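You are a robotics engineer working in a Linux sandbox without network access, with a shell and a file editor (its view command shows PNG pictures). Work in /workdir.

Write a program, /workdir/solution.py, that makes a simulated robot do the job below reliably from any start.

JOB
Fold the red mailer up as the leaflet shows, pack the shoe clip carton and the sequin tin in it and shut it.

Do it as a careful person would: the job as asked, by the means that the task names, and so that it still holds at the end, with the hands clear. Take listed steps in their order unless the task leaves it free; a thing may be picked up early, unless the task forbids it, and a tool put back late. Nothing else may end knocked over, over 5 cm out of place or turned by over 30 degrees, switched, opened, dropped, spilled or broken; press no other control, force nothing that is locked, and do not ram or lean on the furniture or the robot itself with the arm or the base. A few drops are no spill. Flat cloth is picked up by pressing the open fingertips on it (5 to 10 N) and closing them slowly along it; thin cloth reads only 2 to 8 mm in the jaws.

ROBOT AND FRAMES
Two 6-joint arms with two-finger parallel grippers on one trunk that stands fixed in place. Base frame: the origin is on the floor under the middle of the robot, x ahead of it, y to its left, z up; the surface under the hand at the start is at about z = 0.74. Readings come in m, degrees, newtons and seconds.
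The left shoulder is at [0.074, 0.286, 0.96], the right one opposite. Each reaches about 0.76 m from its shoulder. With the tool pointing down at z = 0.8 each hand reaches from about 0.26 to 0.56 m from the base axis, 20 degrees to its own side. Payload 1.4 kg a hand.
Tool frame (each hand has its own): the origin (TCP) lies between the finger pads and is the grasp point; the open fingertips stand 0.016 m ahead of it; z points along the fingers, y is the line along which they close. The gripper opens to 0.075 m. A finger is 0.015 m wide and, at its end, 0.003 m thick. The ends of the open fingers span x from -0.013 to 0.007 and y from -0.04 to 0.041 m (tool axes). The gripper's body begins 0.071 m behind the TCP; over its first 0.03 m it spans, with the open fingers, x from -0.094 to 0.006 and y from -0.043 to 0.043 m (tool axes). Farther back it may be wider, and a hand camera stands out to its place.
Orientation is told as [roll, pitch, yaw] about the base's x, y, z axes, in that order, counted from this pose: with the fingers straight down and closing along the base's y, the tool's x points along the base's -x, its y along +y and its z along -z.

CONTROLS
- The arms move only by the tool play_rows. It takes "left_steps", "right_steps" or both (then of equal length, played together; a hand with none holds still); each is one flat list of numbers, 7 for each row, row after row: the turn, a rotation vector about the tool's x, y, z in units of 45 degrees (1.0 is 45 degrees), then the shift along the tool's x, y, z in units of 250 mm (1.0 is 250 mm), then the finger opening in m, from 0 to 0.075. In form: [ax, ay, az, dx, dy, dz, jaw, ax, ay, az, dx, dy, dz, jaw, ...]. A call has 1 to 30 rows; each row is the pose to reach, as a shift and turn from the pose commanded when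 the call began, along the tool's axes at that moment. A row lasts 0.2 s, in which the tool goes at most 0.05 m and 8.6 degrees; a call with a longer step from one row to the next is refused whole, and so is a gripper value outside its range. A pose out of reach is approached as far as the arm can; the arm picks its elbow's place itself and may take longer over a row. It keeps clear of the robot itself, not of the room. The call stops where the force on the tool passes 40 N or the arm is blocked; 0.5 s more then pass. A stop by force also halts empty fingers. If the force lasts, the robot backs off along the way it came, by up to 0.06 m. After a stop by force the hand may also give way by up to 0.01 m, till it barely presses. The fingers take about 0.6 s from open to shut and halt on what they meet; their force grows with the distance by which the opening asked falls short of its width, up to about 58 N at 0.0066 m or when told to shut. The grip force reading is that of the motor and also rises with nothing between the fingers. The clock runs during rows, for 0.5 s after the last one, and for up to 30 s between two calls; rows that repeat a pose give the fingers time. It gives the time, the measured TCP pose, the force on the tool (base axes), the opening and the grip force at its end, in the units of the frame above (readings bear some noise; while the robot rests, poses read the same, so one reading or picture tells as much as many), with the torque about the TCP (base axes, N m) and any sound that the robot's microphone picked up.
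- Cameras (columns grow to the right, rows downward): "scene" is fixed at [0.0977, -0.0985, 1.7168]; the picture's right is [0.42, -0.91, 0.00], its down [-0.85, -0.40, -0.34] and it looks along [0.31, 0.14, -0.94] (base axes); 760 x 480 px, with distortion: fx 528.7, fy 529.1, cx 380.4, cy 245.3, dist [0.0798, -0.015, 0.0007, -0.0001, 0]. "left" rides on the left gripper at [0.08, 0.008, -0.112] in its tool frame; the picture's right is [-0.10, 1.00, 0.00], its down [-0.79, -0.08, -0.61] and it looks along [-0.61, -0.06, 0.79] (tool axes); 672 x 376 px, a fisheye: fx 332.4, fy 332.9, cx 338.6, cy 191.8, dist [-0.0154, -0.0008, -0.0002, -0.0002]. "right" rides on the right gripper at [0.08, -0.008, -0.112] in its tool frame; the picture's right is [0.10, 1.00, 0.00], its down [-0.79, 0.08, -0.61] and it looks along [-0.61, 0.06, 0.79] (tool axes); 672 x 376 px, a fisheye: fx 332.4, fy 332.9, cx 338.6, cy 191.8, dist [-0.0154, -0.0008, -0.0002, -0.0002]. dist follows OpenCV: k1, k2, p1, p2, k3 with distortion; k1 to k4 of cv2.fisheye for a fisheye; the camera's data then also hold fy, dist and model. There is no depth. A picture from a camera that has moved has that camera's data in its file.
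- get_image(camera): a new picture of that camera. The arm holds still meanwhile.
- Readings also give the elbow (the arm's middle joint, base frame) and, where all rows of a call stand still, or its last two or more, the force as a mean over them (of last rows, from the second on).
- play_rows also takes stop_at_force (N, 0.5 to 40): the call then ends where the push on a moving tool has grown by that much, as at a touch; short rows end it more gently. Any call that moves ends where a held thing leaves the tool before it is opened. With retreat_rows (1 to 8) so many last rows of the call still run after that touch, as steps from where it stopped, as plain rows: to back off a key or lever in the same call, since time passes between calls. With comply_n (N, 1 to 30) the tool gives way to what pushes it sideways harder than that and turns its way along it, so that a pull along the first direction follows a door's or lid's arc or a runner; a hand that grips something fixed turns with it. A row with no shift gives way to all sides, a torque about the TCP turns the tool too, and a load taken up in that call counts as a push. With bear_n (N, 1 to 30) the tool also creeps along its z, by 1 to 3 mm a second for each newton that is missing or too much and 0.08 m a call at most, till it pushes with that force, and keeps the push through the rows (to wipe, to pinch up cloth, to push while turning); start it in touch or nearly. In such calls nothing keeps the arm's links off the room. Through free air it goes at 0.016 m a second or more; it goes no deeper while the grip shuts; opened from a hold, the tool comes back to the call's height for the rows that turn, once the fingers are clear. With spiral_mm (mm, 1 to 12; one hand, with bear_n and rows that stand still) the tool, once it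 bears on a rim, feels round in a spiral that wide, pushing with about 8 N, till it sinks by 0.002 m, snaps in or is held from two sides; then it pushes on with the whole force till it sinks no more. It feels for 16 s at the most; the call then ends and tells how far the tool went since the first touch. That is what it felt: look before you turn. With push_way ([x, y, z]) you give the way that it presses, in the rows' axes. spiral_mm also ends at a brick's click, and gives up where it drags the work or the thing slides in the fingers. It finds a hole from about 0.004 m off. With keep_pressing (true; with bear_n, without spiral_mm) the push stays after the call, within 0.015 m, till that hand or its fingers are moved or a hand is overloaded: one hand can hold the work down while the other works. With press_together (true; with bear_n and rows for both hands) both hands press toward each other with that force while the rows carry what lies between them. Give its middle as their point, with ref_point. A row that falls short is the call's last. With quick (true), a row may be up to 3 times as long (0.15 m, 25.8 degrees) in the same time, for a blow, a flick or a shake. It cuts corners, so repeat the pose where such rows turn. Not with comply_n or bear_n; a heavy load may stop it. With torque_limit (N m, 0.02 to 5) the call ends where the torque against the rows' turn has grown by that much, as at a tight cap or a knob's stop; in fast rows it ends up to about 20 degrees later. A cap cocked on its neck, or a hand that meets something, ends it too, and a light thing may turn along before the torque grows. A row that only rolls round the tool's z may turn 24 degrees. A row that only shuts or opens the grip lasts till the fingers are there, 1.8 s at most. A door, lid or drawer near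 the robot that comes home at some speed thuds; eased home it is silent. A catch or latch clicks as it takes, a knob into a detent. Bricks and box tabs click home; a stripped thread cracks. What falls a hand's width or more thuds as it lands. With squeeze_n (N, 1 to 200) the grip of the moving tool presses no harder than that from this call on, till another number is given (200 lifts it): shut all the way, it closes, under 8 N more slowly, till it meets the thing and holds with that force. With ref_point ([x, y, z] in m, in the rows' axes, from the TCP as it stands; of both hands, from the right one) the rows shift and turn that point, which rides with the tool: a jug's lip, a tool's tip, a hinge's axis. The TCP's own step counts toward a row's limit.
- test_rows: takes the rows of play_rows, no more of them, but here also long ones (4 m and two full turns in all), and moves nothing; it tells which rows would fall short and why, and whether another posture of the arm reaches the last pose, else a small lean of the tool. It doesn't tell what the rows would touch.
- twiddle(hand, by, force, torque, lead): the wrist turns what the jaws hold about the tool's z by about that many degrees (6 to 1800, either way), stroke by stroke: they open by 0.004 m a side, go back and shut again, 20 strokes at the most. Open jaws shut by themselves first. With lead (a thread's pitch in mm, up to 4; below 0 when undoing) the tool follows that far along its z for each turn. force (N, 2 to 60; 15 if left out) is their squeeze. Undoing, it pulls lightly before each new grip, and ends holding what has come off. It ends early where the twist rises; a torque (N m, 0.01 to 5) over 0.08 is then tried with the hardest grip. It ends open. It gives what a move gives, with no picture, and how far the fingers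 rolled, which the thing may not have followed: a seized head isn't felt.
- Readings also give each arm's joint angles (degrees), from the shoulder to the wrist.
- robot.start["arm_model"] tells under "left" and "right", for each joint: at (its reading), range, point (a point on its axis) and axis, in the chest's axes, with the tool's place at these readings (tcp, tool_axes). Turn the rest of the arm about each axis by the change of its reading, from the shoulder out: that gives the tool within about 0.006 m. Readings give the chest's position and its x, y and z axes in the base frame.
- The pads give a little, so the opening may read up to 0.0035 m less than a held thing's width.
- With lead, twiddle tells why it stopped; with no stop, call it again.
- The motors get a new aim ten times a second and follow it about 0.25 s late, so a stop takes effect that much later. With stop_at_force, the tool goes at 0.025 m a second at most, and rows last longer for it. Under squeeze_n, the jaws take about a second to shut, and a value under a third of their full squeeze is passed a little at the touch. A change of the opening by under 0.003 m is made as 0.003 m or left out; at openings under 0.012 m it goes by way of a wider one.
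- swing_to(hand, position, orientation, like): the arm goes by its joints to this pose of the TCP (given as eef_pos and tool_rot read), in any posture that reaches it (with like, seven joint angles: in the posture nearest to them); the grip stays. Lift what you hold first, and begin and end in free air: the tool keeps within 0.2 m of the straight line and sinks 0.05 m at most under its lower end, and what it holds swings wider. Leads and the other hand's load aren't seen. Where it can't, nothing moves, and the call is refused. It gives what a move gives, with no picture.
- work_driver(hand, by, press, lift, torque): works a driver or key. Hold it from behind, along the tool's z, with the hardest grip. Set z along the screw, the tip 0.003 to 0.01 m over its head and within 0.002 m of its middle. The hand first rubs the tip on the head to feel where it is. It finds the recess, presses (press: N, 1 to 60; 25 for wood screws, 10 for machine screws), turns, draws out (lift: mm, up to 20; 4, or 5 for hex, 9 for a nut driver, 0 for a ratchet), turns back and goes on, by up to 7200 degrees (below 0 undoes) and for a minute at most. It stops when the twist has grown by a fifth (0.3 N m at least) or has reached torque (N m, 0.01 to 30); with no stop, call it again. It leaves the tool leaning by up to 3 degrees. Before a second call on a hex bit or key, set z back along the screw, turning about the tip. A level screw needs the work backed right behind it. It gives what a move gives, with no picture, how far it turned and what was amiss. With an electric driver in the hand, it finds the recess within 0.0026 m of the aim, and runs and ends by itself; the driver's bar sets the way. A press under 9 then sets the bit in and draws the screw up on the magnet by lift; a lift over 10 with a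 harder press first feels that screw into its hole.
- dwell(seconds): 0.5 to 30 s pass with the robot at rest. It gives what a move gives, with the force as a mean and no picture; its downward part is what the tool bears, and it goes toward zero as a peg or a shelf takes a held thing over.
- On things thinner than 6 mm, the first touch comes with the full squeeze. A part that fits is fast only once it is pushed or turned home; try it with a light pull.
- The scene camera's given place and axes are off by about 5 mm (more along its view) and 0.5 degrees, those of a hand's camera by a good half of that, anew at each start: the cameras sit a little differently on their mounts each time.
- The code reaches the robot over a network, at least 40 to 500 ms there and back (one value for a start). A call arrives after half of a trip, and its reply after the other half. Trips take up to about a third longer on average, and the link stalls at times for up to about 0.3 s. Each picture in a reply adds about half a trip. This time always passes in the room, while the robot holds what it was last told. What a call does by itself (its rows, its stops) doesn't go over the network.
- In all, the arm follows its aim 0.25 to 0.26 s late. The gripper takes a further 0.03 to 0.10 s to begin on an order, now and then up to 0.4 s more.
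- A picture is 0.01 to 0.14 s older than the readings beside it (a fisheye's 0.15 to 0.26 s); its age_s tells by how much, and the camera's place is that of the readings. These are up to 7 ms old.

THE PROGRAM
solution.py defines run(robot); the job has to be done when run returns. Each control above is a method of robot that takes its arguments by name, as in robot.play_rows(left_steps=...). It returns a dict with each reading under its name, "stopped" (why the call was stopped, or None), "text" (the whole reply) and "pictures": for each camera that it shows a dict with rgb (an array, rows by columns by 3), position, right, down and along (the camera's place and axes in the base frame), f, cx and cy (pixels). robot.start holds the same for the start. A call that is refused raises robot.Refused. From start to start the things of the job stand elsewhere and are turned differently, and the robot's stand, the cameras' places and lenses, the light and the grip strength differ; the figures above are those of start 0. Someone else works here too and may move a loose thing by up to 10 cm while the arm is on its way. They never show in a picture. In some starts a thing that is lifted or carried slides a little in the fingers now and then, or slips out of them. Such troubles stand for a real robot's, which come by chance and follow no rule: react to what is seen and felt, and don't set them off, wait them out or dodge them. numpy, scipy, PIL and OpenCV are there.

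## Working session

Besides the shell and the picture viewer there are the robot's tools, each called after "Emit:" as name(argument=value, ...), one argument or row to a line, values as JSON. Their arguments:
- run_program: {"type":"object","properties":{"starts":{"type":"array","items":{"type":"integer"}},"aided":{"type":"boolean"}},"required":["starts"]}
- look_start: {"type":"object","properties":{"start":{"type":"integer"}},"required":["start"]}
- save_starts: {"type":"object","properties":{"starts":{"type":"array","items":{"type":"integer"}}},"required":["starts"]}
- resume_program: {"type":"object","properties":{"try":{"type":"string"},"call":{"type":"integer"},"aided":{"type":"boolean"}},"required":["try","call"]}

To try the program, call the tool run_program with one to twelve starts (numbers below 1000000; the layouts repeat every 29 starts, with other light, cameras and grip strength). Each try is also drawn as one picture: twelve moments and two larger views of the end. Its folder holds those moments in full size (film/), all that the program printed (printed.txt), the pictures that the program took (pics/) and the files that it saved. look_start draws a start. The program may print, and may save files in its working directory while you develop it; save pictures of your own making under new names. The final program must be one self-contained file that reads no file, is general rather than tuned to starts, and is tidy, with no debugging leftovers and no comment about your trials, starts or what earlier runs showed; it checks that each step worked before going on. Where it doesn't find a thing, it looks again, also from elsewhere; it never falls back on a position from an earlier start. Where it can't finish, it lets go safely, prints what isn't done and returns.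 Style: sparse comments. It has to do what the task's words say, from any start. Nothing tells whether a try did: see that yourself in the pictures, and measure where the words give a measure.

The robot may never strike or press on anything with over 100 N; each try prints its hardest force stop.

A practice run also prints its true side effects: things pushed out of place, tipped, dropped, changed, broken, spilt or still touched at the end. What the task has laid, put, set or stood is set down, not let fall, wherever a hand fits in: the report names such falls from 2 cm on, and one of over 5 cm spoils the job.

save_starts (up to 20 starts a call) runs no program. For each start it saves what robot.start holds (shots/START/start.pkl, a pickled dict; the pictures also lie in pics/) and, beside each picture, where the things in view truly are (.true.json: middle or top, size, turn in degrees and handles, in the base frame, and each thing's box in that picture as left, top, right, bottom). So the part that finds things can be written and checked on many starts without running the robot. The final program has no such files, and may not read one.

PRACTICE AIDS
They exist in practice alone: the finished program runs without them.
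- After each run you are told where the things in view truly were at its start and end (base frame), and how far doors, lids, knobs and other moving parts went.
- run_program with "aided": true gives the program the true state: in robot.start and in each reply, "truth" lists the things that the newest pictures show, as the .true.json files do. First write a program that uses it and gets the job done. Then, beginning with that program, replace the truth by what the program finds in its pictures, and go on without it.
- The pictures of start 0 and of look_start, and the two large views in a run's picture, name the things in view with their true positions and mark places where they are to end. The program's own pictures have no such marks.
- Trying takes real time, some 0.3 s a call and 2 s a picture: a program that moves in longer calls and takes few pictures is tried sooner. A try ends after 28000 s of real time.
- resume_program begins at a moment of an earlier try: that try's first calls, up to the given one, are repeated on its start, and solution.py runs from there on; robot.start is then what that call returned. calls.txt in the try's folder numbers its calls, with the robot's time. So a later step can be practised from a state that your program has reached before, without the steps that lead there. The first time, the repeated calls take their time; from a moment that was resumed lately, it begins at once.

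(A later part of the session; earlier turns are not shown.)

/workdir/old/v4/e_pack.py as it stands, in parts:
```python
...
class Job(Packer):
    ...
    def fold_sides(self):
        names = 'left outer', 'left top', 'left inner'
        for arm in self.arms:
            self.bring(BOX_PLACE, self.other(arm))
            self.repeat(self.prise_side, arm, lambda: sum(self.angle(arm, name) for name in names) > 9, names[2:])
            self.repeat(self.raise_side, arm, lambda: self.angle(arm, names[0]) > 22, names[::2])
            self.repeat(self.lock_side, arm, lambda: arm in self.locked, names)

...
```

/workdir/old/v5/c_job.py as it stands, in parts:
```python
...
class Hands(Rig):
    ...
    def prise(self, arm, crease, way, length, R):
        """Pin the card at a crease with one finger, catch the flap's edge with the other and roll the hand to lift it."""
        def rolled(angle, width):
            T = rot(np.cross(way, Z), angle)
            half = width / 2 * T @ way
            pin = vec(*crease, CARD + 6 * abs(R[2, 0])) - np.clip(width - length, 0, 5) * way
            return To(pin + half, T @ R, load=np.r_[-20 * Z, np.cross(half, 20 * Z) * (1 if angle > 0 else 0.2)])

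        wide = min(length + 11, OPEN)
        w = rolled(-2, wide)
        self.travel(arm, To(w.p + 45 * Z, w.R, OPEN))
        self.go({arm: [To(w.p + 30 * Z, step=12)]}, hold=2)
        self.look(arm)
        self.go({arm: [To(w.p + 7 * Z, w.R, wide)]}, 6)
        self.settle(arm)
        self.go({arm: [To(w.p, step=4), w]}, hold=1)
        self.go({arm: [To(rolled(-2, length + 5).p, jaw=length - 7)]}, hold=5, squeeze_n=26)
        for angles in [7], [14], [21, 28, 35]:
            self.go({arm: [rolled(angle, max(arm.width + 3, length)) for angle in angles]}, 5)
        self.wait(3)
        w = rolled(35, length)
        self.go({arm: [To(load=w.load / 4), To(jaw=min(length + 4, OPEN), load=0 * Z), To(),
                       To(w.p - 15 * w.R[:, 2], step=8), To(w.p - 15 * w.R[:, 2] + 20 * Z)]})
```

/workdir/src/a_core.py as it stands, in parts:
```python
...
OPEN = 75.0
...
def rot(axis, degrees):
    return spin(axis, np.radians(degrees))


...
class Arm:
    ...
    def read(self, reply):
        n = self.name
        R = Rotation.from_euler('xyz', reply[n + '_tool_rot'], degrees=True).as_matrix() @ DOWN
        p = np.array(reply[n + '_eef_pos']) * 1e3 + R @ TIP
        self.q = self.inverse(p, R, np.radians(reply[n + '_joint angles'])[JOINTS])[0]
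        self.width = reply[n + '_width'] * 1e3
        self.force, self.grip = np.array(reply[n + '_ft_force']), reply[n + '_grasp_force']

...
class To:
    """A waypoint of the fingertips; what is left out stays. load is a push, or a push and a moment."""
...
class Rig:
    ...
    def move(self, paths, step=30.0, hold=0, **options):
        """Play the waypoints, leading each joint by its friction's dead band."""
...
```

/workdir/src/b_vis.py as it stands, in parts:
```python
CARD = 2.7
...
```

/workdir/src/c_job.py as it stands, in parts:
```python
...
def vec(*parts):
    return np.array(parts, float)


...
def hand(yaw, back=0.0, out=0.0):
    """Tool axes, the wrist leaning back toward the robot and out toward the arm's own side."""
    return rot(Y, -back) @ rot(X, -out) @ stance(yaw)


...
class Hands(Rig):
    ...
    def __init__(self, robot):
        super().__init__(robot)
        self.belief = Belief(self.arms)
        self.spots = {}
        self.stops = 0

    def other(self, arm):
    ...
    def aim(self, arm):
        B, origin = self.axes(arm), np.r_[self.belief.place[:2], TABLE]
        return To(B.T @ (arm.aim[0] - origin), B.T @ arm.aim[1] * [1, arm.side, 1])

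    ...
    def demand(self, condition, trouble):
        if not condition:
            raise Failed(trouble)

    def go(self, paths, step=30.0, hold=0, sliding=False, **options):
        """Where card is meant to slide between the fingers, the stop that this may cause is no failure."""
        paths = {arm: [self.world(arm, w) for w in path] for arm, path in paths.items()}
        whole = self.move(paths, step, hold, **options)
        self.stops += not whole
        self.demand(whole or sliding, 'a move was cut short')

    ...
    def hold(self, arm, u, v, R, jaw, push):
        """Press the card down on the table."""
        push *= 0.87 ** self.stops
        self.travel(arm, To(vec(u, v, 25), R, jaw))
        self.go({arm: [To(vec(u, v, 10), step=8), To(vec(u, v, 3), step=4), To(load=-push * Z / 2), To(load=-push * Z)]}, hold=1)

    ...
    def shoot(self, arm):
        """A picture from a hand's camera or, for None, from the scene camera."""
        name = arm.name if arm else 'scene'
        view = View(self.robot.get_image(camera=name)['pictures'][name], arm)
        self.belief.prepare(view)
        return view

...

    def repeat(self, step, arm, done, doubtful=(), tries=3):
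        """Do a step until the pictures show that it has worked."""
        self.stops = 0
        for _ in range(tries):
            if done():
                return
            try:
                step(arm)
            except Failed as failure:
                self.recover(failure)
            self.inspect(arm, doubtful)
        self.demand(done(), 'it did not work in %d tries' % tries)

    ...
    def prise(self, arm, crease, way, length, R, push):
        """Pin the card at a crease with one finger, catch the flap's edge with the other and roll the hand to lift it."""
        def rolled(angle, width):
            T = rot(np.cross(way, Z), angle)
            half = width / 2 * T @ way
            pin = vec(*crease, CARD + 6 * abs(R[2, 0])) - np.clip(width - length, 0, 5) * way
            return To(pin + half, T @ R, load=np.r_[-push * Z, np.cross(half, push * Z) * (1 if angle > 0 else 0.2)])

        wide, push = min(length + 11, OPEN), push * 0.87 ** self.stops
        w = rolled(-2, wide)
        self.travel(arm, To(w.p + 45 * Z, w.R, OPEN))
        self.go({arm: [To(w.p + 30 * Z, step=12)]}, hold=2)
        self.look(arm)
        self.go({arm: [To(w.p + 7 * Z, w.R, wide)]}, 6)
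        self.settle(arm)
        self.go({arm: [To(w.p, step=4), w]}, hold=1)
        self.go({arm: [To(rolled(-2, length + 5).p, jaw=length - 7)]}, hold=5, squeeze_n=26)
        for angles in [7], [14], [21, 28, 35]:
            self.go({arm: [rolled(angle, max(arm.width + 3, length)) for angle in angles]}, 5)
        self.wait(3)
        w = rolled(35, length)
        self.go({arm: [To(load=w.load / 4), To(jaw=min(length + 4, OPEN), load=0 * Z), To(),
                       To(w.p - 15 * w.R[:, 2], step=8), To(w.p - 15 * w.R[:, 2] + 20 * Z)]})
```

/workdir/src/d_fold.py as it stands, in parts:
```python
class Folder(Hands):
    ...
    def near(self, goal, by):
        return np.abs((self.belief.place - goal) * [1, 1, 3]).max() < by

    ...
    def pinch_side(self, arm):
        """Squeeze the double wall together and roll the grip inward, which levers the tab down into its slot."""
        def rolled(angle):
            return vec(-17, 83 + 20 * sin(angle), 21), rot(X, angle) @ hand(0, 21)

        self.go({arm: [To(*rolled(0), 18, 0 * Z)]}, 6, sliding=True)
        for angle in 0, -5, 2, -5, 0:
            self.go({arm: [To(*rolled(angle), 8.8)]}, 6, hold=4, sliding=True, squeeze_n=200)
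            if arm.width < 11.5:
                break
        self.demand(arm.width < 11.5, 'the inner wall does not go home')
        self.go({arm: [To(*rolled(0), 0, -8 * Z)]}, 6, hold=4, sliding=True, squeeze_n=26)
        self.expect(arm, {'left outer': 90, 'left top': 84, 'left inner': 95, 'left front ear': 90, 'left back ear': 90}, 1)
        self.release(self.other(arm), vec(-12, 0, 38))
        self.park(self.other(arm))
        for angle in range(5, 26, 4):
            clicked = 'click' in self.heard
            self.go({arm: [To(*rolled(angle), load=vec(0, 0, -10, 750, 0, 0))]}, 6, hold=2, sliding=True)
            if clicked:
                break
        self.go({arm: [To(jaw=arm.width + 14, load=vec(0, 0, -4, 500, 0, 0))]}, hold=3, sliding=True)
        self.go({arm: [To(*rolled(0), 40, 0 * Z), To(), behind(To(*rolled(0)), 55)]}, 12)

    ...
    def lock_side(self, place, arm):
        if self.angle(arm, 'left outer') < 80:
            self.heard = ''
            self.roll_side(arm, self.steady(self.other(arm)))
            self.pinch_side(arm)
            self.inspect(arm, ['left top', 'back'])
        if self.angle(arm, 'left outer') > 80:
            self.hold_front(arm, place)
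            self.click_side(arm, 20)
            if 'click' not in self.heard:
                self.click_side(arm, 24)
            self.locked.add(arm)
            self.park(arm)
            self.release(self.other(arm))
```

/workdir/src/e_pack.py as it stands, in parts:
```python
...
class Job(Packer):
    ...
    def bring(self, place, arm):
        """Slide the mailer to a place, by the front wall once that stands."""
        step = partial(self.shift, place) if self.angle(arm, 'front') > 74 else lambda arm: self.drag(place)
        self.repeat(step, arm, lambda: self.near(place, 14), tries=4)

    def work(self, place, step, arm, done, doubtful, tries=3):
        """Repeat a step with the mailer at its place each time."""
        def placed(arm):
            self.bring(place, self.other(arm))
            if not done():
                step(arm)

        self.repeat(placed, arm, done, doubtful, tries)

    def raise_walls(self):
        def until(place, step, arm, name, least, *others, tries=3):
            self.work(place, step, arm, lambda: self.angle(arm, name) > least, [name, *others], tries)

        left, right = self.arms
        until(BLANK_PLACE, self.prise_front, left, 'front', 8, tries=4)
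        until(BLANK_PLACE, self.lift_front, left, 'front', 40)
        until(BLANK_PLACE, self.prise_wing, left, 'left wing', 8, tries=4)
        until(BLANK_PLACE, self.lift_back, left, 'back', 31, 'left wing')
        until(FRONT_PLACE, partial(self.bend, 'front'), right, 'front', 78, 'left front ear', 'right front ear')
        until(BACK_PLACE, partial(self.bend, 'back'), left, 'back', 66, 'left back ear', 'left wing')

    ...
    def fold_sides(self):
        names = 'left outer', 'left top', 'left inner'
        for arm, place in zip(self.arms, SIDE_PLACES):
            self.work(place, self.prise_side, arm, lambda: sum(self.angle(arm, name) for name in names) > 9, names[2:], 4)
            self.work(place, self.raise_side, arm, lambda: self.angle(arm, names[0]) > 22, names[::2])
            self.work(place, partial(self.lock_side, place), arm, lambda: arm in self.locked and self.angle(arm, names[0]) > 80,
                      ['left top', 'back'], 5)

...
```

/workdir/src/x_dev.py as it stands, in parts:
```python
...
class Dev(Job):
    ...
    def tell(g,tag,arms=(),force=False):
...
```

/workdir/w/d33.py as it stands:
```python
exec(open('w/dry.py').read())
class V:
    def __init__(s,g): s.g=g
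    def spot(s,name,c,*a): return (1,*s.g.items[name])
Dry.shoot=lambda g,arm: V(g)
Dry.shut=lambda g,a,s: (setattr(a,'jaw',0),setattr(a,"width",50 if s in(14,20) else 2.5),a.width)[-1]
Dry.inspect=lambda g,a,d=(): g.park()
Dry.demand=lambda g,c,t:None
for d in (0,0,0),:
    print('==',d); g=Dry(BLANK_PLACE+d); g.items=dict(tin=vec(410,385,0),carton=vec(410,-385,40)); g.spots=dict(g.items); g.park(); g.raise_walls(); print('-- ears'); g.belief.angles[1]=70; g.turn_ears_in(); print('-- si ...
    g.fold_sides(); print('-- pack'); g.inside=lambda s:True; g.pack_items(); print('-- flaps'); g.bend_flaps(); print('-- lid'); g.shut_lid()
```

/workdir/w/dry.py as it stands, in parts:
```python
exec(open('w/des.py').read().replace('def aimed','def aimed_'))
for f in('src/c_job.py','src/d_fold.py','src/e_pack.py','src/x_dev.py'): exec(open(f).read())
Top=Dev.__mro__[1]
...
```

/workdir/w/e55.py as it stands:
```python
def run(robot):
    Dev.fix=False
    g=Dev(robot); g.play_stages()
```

Emit:
resume_program(
  try="096_start17",
  call=91,
  aided=true,
)

```text
start 17: the program ran to its end; ended at 157 s after 1 calls; force stops 1, the hardest at 40 N; side effects: mailer is still touched; picture: runs/097_start17/film.png
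truly, at the start (base frame, m): red mailer middle [0.435, -0.045, 0.741], turned -84.0 degrees; shoe clip carton middle [0.483, -0.359, 0.748], turned 161.0 degrees; red mailer inside top [0.439, -0.045, 0.743], turned -84.0 degrees; sequin tin middle [0.458, 0.248, 0.748], turned -83.0 degrees; red mailer right front ear middle [0.366, -0.16, 0.741], turned to -0.0 degrees (shut 90.0, open 0.0); red mailer front wall middle [0.354, -0.053, 0.741], turned to 0.0 degrees (shut 90.0, open 0.0); red mailer right outer wall middle [0.446, -0.162, 0.741], turned to -0.0 degrees (shut 90.0, open 0.0); red mailer right wall top middle [0.449, -0.195, 0.741], turned to -0.0 degrees (shut 90.0, open 0.0); red mailer right inner wall middle [0.452, -0.227, 0.741], turned to -0.0 degrees (shut 90.0, open 0.0); red mailer left front ear middle [0.345, 0.054, 0.741], turned to -0.0 degrees (shut 90.0, open 0.0); red mailer right back ear middle [0.524, -0.144, 0.741], turned to 0.0 degrees (shut 90.0, open 0.0); red mailer back wall middle [0.515, -0.037, 0.741], turned to -0.0 degrees (shut 90.0, open 0.0); red mailer left outer wall middle [0.423, 0.072, 0.741], turned to -0.0 degrees (shut 90.0, open 0.0); red mailer left wall top middle [0.42, 0.105, 0.741], turned to -0.0 degrees (shut 90.0, open 0.0); red mailer left back ear middle [0.503, 0.07, 0.741], turned to 0.0 degrees (shut 90.0, open 0.0); red mailer left inner wall middle [0.417, 0.137, 0.741], turned to -0.0 degrees (shut 90.0, open 0.0)
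truly, at the end (base frame, m): red mailer middle [0.396, 0.003, 0.741], turned -72.0 degrees; shoe clip carton middle [0.396, -0.386, 0.748], turned -139.0 degrees; red mailer inside top [0.4, 0.004, 0.743], turned -72.0 degrees; sequin tin middle [0.407, 0.389, 0.748], turned -52.0 degrees; red mailer front wall middle [0.319, -0.022, 0.742], turned to 0.6 degrees (shut 90.0, open 0.0); red mailer left front ear middle [0.288, 0.081, 0.742], turned to 0.1 degrees (shut 90.0, open 0.0); red mailer left outer wall middle [0.36, 0.115, 0.742], turned to 0.7 degrees (shut 90.0, open 0.0); red mailer left wall top middle [0.35, 0.147, 0.742], turned to 0.3 degrees (shut 90.0, open 0.0); red mailer right front ear middle [0.353, -0.124, 0.742], turned to 0.1 degrees (shut 90.0, open 0.0); red mailer left inner wall middle [0.341, 0.177, 0.743], turned to -0.0 degrees (shut 90.0, open 0.0); red mailer back wall middle [0.473, 0.027, 0.742], turned to 0.0 degrees (shut 90.0, open 0.0); red mailer left back ear middle [0.439, 0.129, 0.742], turned to 0.0 degrees (shut 90.0, open 0.0); red mailer right outer wall middle [0.432, -0.11, 0.742], turned to 0.1 degrees (shut 90.0, open 0.0); red mailer right inner wall middle [0.452, -0.171, 0.742], turned to -0.0 degrees (shut 90.0, open 0.0); red mailer right wall top middle [0.442, -0.141, 0.742], turned to 0.3 degrees (shut 90.0, open 0.0); red mailer right back ear middle [0.505, -0.075, 0.742], turned to 0.1 degrees (shut 90.0, open 0.0)
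truly, parts that move: red mailer right front ear turns from 90 (shut) to 0 (open) degrees: -0 at the start, -0 to 0.1 on the way, 0.1 at the end; red mailer front wall turns from 90 (shut) to 0 (open) degrees: 0 at the start, 0 to 0.6 on the way, 0.6 at the end; red mailer right outer wall turns from 90 (shut) to 0 (open) degrees: -0 at the start, -0 to 0.1 on the way, 0.1 at the end; red mailer right wall top turns from 90 (shut) to 0 (open) degrees: -0 at the start, -0 to 0.4 on the way, 0.3 at the end; red mailer right inner wall turns from 90 (shut) to 0 (open) degrees: -0 at the start, -0 to -0 on the way, -0 at the end; red mailer left front ear turns from 90 (shut) to 0 (open) degrees: -0 at the start, -0 to 0.1 on the way, 0.1 at the end; red mailer right back ear turns from 90 (shut) to 0 (open) degrees: 0 at the start, 0 to 0.1 on the way, 0.1 at the end; red mailer back wall turns from 90 (shut) to 0 (open) degrees: -0 at the start, -0 to -0 on the way, 0 at the end
#92 run l[-80 39 5]e[0 2 -4] w60.7 |  box[396 3 18 0] stopped in row 2 (left hand): the force on the tool passed its limit at 40 N (the readings are from after the stop); the commanded
.5, 90.8, -22.0]
left_elbow: [0.1819, 0.136, 1.1489]
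right_eef_pos: [0.3895, -0.2654, 0.8922]
right_tool_rot: [24.9, -9.1, 9.9]
right_ft_force: [-0.3, 0.0, -0.5]
right_ft_torque: [-0.01, -0.02, 0.02]
right_width: 0.0
right_grasp_force: 0.1
right_joint angles: [-4.9, 22.5, 0.0, 100.3, 55.3, 63.6, -16.3]
right_elbow: [0.18, -0.31, 1.2039]
left joints allow a turn about the tool's z of: [90.0, -140.0]
chest position: [-0.0, -0.0001, 0.96]
chest axes: [[1.0, 0.0, 0.0], [0.0, 1.0, 0.0], [0.0, 0.0, 1.0]]
stops so far: 1, the hardest at 40 N
stopped in row 2 (left hand): the force on the tool passed its limit at 40 N (the readings are from after the stop); the commanded pose is now the measured one
```

```bash
cd /workdir && cat > w/e56.py <<'E'
LOUD=True
def run(robot):
    Dev.fix=False; Dev.quiet=False
    g=Dev(robot); L=g.L; p=g.aim(L).p
    g.go({L:[To(p+3*X*min(f*1.5,1),jaw=69.5-18*f) for f in np.arange(1,6)/5]},hold=3,squeeze_n=26,sliding=True)
E
./mk w/e56.py 096_start17 91
```

```text
(no output)
```

Emit:
resume_program(
  try="096_start17",
  call=91,
  aided=true,
)

```text
start 17: the program ran to its end; ended at 163 s after 1 calls; force stops 0; side effects: mailer is still touched; mailer front is still touched; picture: runs/098_start17/film.png
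truly, at the start (base frame, m): red mailer middle [0.435, -0.045, 0.741], turned -84.0 degrees; shoe clip carton middle [0.483, -0.359, 0.748], turned 161.0 degrees; red mailer inside top [0.439, -0.045, 0.743], turned -84.0 degrees; sequin tin middle [0.458, 0.248, 0.748], turned -83.0 degrees; red mailer right front ear middle [0.366, -0.16, 0.741], turned to -0.0 degrees (shut 90.0, open 0.0); red mailer front wall middle [0.354, -0.053, 0.741], turned to 0.0 degrees (shut 90.0, open 0.0); red mailer right outer wall middle [0.446, -0.162, 0.741], turned to -0.0 degrees (shut 90.0, open 0.0); red mailer right wall top middle [0.449, -0.195, 0.741], turned to -0.0 degrees (shut 90.0, open 0.0); red mailer right inner wall middle [0.452, -0.227, 0.741], turned to -0.0 degrees (shut 90.0, open 0.0); red mailer left front ear middle [0.345, 0.054, 0.741], turned to -0.0 degrees (shut 90.0, open 0.0); red mailer right back ear middle [0.524, -0.144, 0.741], turned to 0.0 degrees (shut 90.0, open 0.0); red mailer back wall middle [0.515, -0.037, 0.741], turned to -0.0 degrees (shut 90.0, open 0.0); red mailer left outer wall middle [0.423, 0.072, 0.741], turned to -0.0 degrees (shut 90.0, open 0.0); red mailer left wall top middle [0.42, 0.105, 0.741], turned to -0.0 degrees (shut 90.0, open 0.0); red mailer left back ear middle [0.503, 0.07, 0.741], turned to 0.0 degrees (shut 90.0, open 0.0); red mailer left inner wall middle [0.417, 0.137, 0.741], turned to -0.0 degrees (shut 90.0, open 0.0)
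truly, at the end (base frame, m): red mailer middle [0.395, 0.003, 0.741], turned -72.0 degrees; shoe clip carton middle [0.396, -0.386, 0.748], turned -139.0 degrees; red mailer inside top [0.399, 0.004, 0.743], turned -72.0 degrees; sequin tin middle [0.407, 0.389, 0.748], turned -52.0 degrees; red mailer front wall middle [0.319, -0.022, 0.742], turned to 0.6 degrees (shut 90.0, open 0.0); red mailer left front ear middle [0.287, 0.081, 0.742], turned to 0.1 degrees (shut 90.0, open 0.0); red mailer left outer wall middle [0.359, 0.115, 0.742], turned to 1.0 degrees (shut 90.0, open 0.0); red mailer left wall top middle [0.349, 0.146, 0.743], turned to 0.3 degrees (shut 90.0, open 0.0); red mailer right front ear middle [0.352, -0.124, 0.742], turned to 0.0 degrees (shut 90.0, open 0.0); red mailer left inner wall middle [0.34, 0.177, 0.743], turned to 0.0 degrees (shut 90.0, open 0.0); red mailer back wall middle [0.473, 0.028, 0.742], turned to 0.0 degrees (shut 90.0, open 0.0); red mailer left back ear middle [0.438, 0.129, 0.742], turned to 0.0 degrees (shut 90.0, open 0.0); red mailer right outer wall middle [0.431, -0.11, 0.742], turned to 0.0 degrees (shut 90.0, open 0.0); red mailer right inner wall middle [0.451, -0.171, 0.742], turned to -0.0 degrees (shut 90.0, open 0.0); red mailer right wall top middle [0.441, -0.141, 0.742], turned to 0.3 degrees (shut 90.0, open 0.0); red mailer right back ear middle [0.504, -0.075, 0.742], turned to 0.1 degrees (shut 90.0, open 0.0)
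truly, parts that move: red mailer right front ear turns from 90 (shut) to 0 (open) degrees: -0 at the start, -0 to 0.1 on the way, 0 at the end; red mailer front wall turns from 90 (shut) to 0 (open) degrees: 0 at the start, 0 to 0.6 on the way, 0.6 at the end; red mailer right outer wall turns from 90 (shut) to 0 (open) degrees: -0 at the start, -0 to -0 on the way, 0 at the end; red mailer right wall top turns from 90 (shut) to 0 (open) degrees: -0 at the start, -0 to 0.4 on the way, 0.3 at the end; red mailer right inner wall turns from 90 (shut) to 0 (open) degrees: -0 at the start, -0 to -0 on the way, -0 at the end; red mailer left front ear turns from 90 (shut) to 0 (open) degrees: -0 at the start, -0 to 0.1 on the way, 0.1 at the end; red mailer right back ear turns from 90 (shut) to 0 (open) degrees: 0 at the start, 0 to 0.1 on the way, 0.1 at the end; red mailer back wall turns from 90 (shut) to 0 (open) degrees: -0 at the start, -0 to -0 on the way, 0 at the end
#92 run l[-78 40 1]e[-2 -1 0] w62.1 |  box[395 3 18 0]
```

```bash
cd /workdir && cat > w/e56.py <<'E'
LOUD=True
def run(robot):
    Dev.fix=False; Dev.quiet=False
    self=g=Dev(robot); arm=g.L; crease=(-51.5,40); way=-X; length=58.5; R=hand(-90); push=19
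    def rolled(angle, width):
        T = rot(np.cross(way, Z), angle)
        half = width / 2 * T @ way
        pin = vec(*crease, CARD + 6 * abs(R[2, 0])) - np.clip(width - length, 0, 5) * way
        return To(pin + half, T @ R, load=np.r_[-push * Z, np.cross(half, push * Z) * (1 if angle > 0 else 0.2)])
    self.go({arm: [To(rolled(-2, max(length+g_,length+5)).p, jaw=length+g_) for g_ in (6,2,-7)]}, hold=4, squeeze_n=26)
    for angles in [7], [14], [21, 28, 35]:
        self.go({arm: [rolled(angle, max(arm.width + 3, length)) for angle in angles]}, 5)
    g.shoot(None); g.tell('x',force=True)
E
./mk w/e56.py 096_start17 91
```

```text
(no output)
```

Emit:
resume_program(
  try="096_start17",
  call=91,
  aided=true,
)

```text
start 17: the program ran to its end; ended at 169 s after 5 calls; force stops 0; side effects: mailer front is still touched; picture: runs/099_start17/film.png
truly, at the start (base frame, m): red mailer middle [0.435, -0.045, 0.741], turned -84.0 degrees; shoe clip carton middle [0.483, -0.359, 0.748], turned 161.0 degrees; red mailer inside top [0.439, -0.045, 0.743], turned -84.0 degrees; sequin tin middle [0.458, 0.248, 0.748], turned -83.0 degrees; red mailer right front ear middle [0.366, -0.16, 0.741], turned to -0.0 degrees (shut 90.0, open 0.0); red mailer front wall middle [0.354, -0.053, 0.741], turned to 0.0 degrees (shut 90.0, open 0.0); red mailer right outer wall middle [0.446, -0.162, 0.741], turned to -0.0 degrees (shut 90.0, open 0.0); red mailer right wall top middle [0.449, -0.195, 0.741], turned to -0.0 degrees (shut 90.0, open 0.0); red mailer right inner wall middle [0.452, -0.227, 0.741], turned to -0.0 degrees (shut 90.0, open 0.0); red mailer left front ear middle [0.345, 0.054, 0.741], turned to -0.0 degrees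 (shut 90.0, open 0.0); red mailer right back ear middle [0.524, -0.144, 0.741], turned to 0.0 degrees (shut 90.0, open 0.0); red mailer back wall middle [0.515, -0.037, 0.741], turned to -0.0 degrees (shut 90.0, open 0.0); red mailer left outer wall middle [0.423, 0.072, 0.741], turned to -0.0 degrees (shut 90.0, open 0.0); red mailer left wall top middle [0.42, 0.105, 0.741], turned to -0.0 degrees (shut 90.0, open 0.0); red mailer left back ear middle [0.503, 0.07, 0.741], turned to 0.0 degrees (shut 90.0, open 0.0); red mailer left inner wall middle [0.417, 0.137, 0.741], turned to -0.0 degrees (shut 90.0, open 0.0)
truly, at the end (base frame, m): red mailer middle [0.396, 0.003, 0.741], turned -72.0 degrees; shoe clip carton middle [0.396, -0.386, 0.748], turned -139.0 degrees; red mailer inside top [0.4, 0.004, 0.743], turned -72.0 degrees; sequin tin middle [0.407, 0.389, 0.748], turned -52.0 degrees; red mailer front wall middle [0.325, -0.02, 0.759], turned to 37.6 degrees (shut 90.0, open 0.0); red mailer left front ear middle [0.293, 0.083, 0.759], turned to 0.1 degrees (shut 90.0, open 0.0); red mailer left outer wall middle [0.36, 0.115, 0.742], turned to 0.6 degrees (shut 90.0, open 0.0); red mailer left wall top middle [0.35, 0.146, 0.742], turned to 0.2 degrees (shut 90.0, open 0.0); red mailer right front ear middle [0.359, -0.122, 0.759], turned to 0.1 degrees (shut 90.0, open 0.0); red mailer back wall middle [0.474, 0.027, 0.742], turned to 0.1 degrees (shut 90.0, open 0.0); red mailer left inner wall middle [0.341, 0.177, 0.743], turned to -0.0 degrees (shut 90.0, open 0.0); red mailer left back ear middle [0.439, 0.129, 0.742], turned to 0.1 degrees (shut 90.0, open 0.0); red mailer right outer wall middle [0.432, -0.11, 0.742], turned to 0.6 degrees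 (shut 90.0, open 0.0); red mailer right inner wall middle [0.452, -0.171, 0.743], turned to -0.0 degrees (shut 90.0, open 0.0); red mailer right wall top middle [0.442, -0.141, 0.742], turned to 0.3 degrees (shut 90.0, open 0.0); red mailer right back ear middle [0.505, -0.075, 0.742], turned to 0.1 degrees (shut 90.0, open 0.0)
truly, parts that move: red mailer right front ear turns from 90 (shut) to 0 (open) degrees: -0 at the start, -0 to 0.1 on the way, 0.1 at the end; red mailer front wall turns from 90 (shut) to 0 (open) degrees: 0 at the start, 0 to 37.6 on the way, 37.6 at the end; red mailer right outer wall turns from 90 (shut) to 0 (open) degrees: -0 at the start, -0 to 0.6 on the way, 0.6 at the end; red mailer right wall top turns from 90 (shut) to 0 (open) degrees: -0 at the start, -0 to 0.4 on the way, 0.3 at the end; red mailer right inner wall turns from 90 (shut) to 0 (open) degrees: -0 at the start, -0 to -0 on the way, -0 at the end; red mailer left front ear turns from 90 (shut) to 0 (open) degrees: -0 at the start, -0 to 0.1 on the way, 0.1 at the end; red mailer right back ear turns from 90 (shut) to 0 (open) degrees: 0 at the start, 0 to 0.1 on the way, 0.1 at the end; red mailer back wall turns from 90 (shut) to 0 (open) degrees: -0 at the start, -0 to 0.1 on the way, 0.1 at the end
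#92 run l[-78 40 2]e[-3 -1 0] w62.0 |  box[395 3 18 0] 
#93 run l[-79 40 7]e[-3 0 0] w55.6 | fr10 
#94 run l[-80 40 10]e[-1 0 0] w55.3 | fr16 
#95 run l[-75 40 19]e[0 2 1] w54.6 | fr37 
#96 x |
```

```bash
cd /workdir && cp -r src src_096 && python - <<'E'
import re
def sub(f,a,b):
    t=open(f).read(); assert t.count(a)==1,(f,a,t.count(a)); open(f,'w').write(t.replace(a,b))
c='src/c_job.py'
sub(c,"        self.spots = {}\n        self.stops = 0\n","        self.spots = {}\n")
sub(c,"""        whole = self.move(paths, step, hold, **options)
        self.stops += not whole
        self.demand(whole or sliding, 'a move was cut short')""","""        self.demand(self.move(paths, step, hold, **options) or sliding, 'a move was cut short')""")
sub(c,"        push *= 0.87 ** self.stops\n","")
sub(c,"        self.stops = 0\n        for _ in range(tries)","        for _ in range(tries)")
sub(c,"wide, push = min(length + 11, OPEN), push * 0.87 ** self.stops","wide = min(length + 11, OPEN)")
sub(c,"self.go({arm: [To(rolled(-2, length + 5).p, jaw=length - 7)]}, hold=5, squeeze_n=26)",
 "self.go({arm: [To(rolled(-2, length + 5).p, jaw=length + gap) for gap in (6, 2, -7)]}, hold=4, squeeze_n=26)")
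sub(c,"def repeat(self, step, arm, done, doubtful=(), tries=3)","def repeat(self, step, arm, done, doubtful=(), tries=5)")
d='src/d_fold.py'
sub(d,"self.go({arm: [To(jaw=arm.width + 14, load=vec(0, 0, -4, 500, 0, 0))]}, hold=3, sliding=True)",
 "self.go({arm: [To(load=vec(0, 0, -4, 500, 0, 0)), To(), To(jaw=arm.width + 14, load=vec(0, 0, 0, 400, 0, 0))]},\n                hold=3, sliding=True)")
e='src/e_pack.py'
sub(e,"lambda: self.near(place, 14), tries=4)","lambda: self.near(place, 14))")
sub(e,"def work(self, place, step, arm, done, doubtful, tries=3):","def work(self, place, step, arm, done, doubtful):")
sub(e,"self.repeat(placed, arm, done, doubtful, tries)","self.repeat(placed, arm, done, doubtful, 7)")
sub(e,"def until(place, step, arm, name, least, *others, tries=3):","def until(place, step, arm, name, least, *others):")
sub(e,"[name, *others], tries)","[name, *others])")
sub(e,"'front', 8, tries=4)","'front', 8)")
sub(e,"'left wing', 8, tries=4)","'left wing', 8)")
sub(e,"names[2:], 4)","names[2:])")
sub(e,"['left top', 'back'], 5)","['left top', 'back'])")
E
grep -n "stops" src/*.py | grep -v "x_dev" | cut -c1-140; ./mk w/e55.py && timeout 500 python w/d33.py | tail -5 | cut -c1-200; ./mk w/e55.py
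```

```text
src/c_job.py:53:def unloaded(shape, *stops):
src/c_job.py:54:    return [To(w.p, w.R, w.jaw, 0 * Z) for w in (shape(t)[0] for t in stops)]
src/c_job.py:57:def beyond(rest, *stops):
src/c_job.py:58:    return [rest] + [t for t in stops if t > rest + 8]
src/c_job.py:151:            stops = [ends[0]]
src/c_job.py:155:                stops.append(via + random.normal(0, size / 1000, 6) * (attempt % 2))
src/c_job.py:156:            stops = np.clip(stops + [goal], arm.limits[:, 0] + 0.05, arm.limits[:, 1] - 0.05)
src/c_job.py:158:                    for a, b in zip(stops, stops[1:])]
src/c_job.py:258:    def sweep(self, shapes, stops, limit=2.0, **options):
src/c_job.py:261:        for start, end in zip(stops, stops[1:]):
src/d_fold.py:62:        stops = [*np.linspace(0, length, int(length // 35) + 2), length, length]
src/d_fold.py:63:        self.sweep({arm: partial(shape, arm) for arm in self.arms}, stops, limit=vec(2.5, 2.5, 0))
-- lid
close:223 l tip-lid0@[49 0 109]
close:228 r tip-lid0@[-32 12 80] tip-tu1@[-32 12 80]
close:230 r lid0@[-34 12 63] tu0@[-34 12 63] tip-lid0@[-33 12 72] tip-tu0@[-33 12 72]
close:233 r tip-lid0@[-34 12 63]
```

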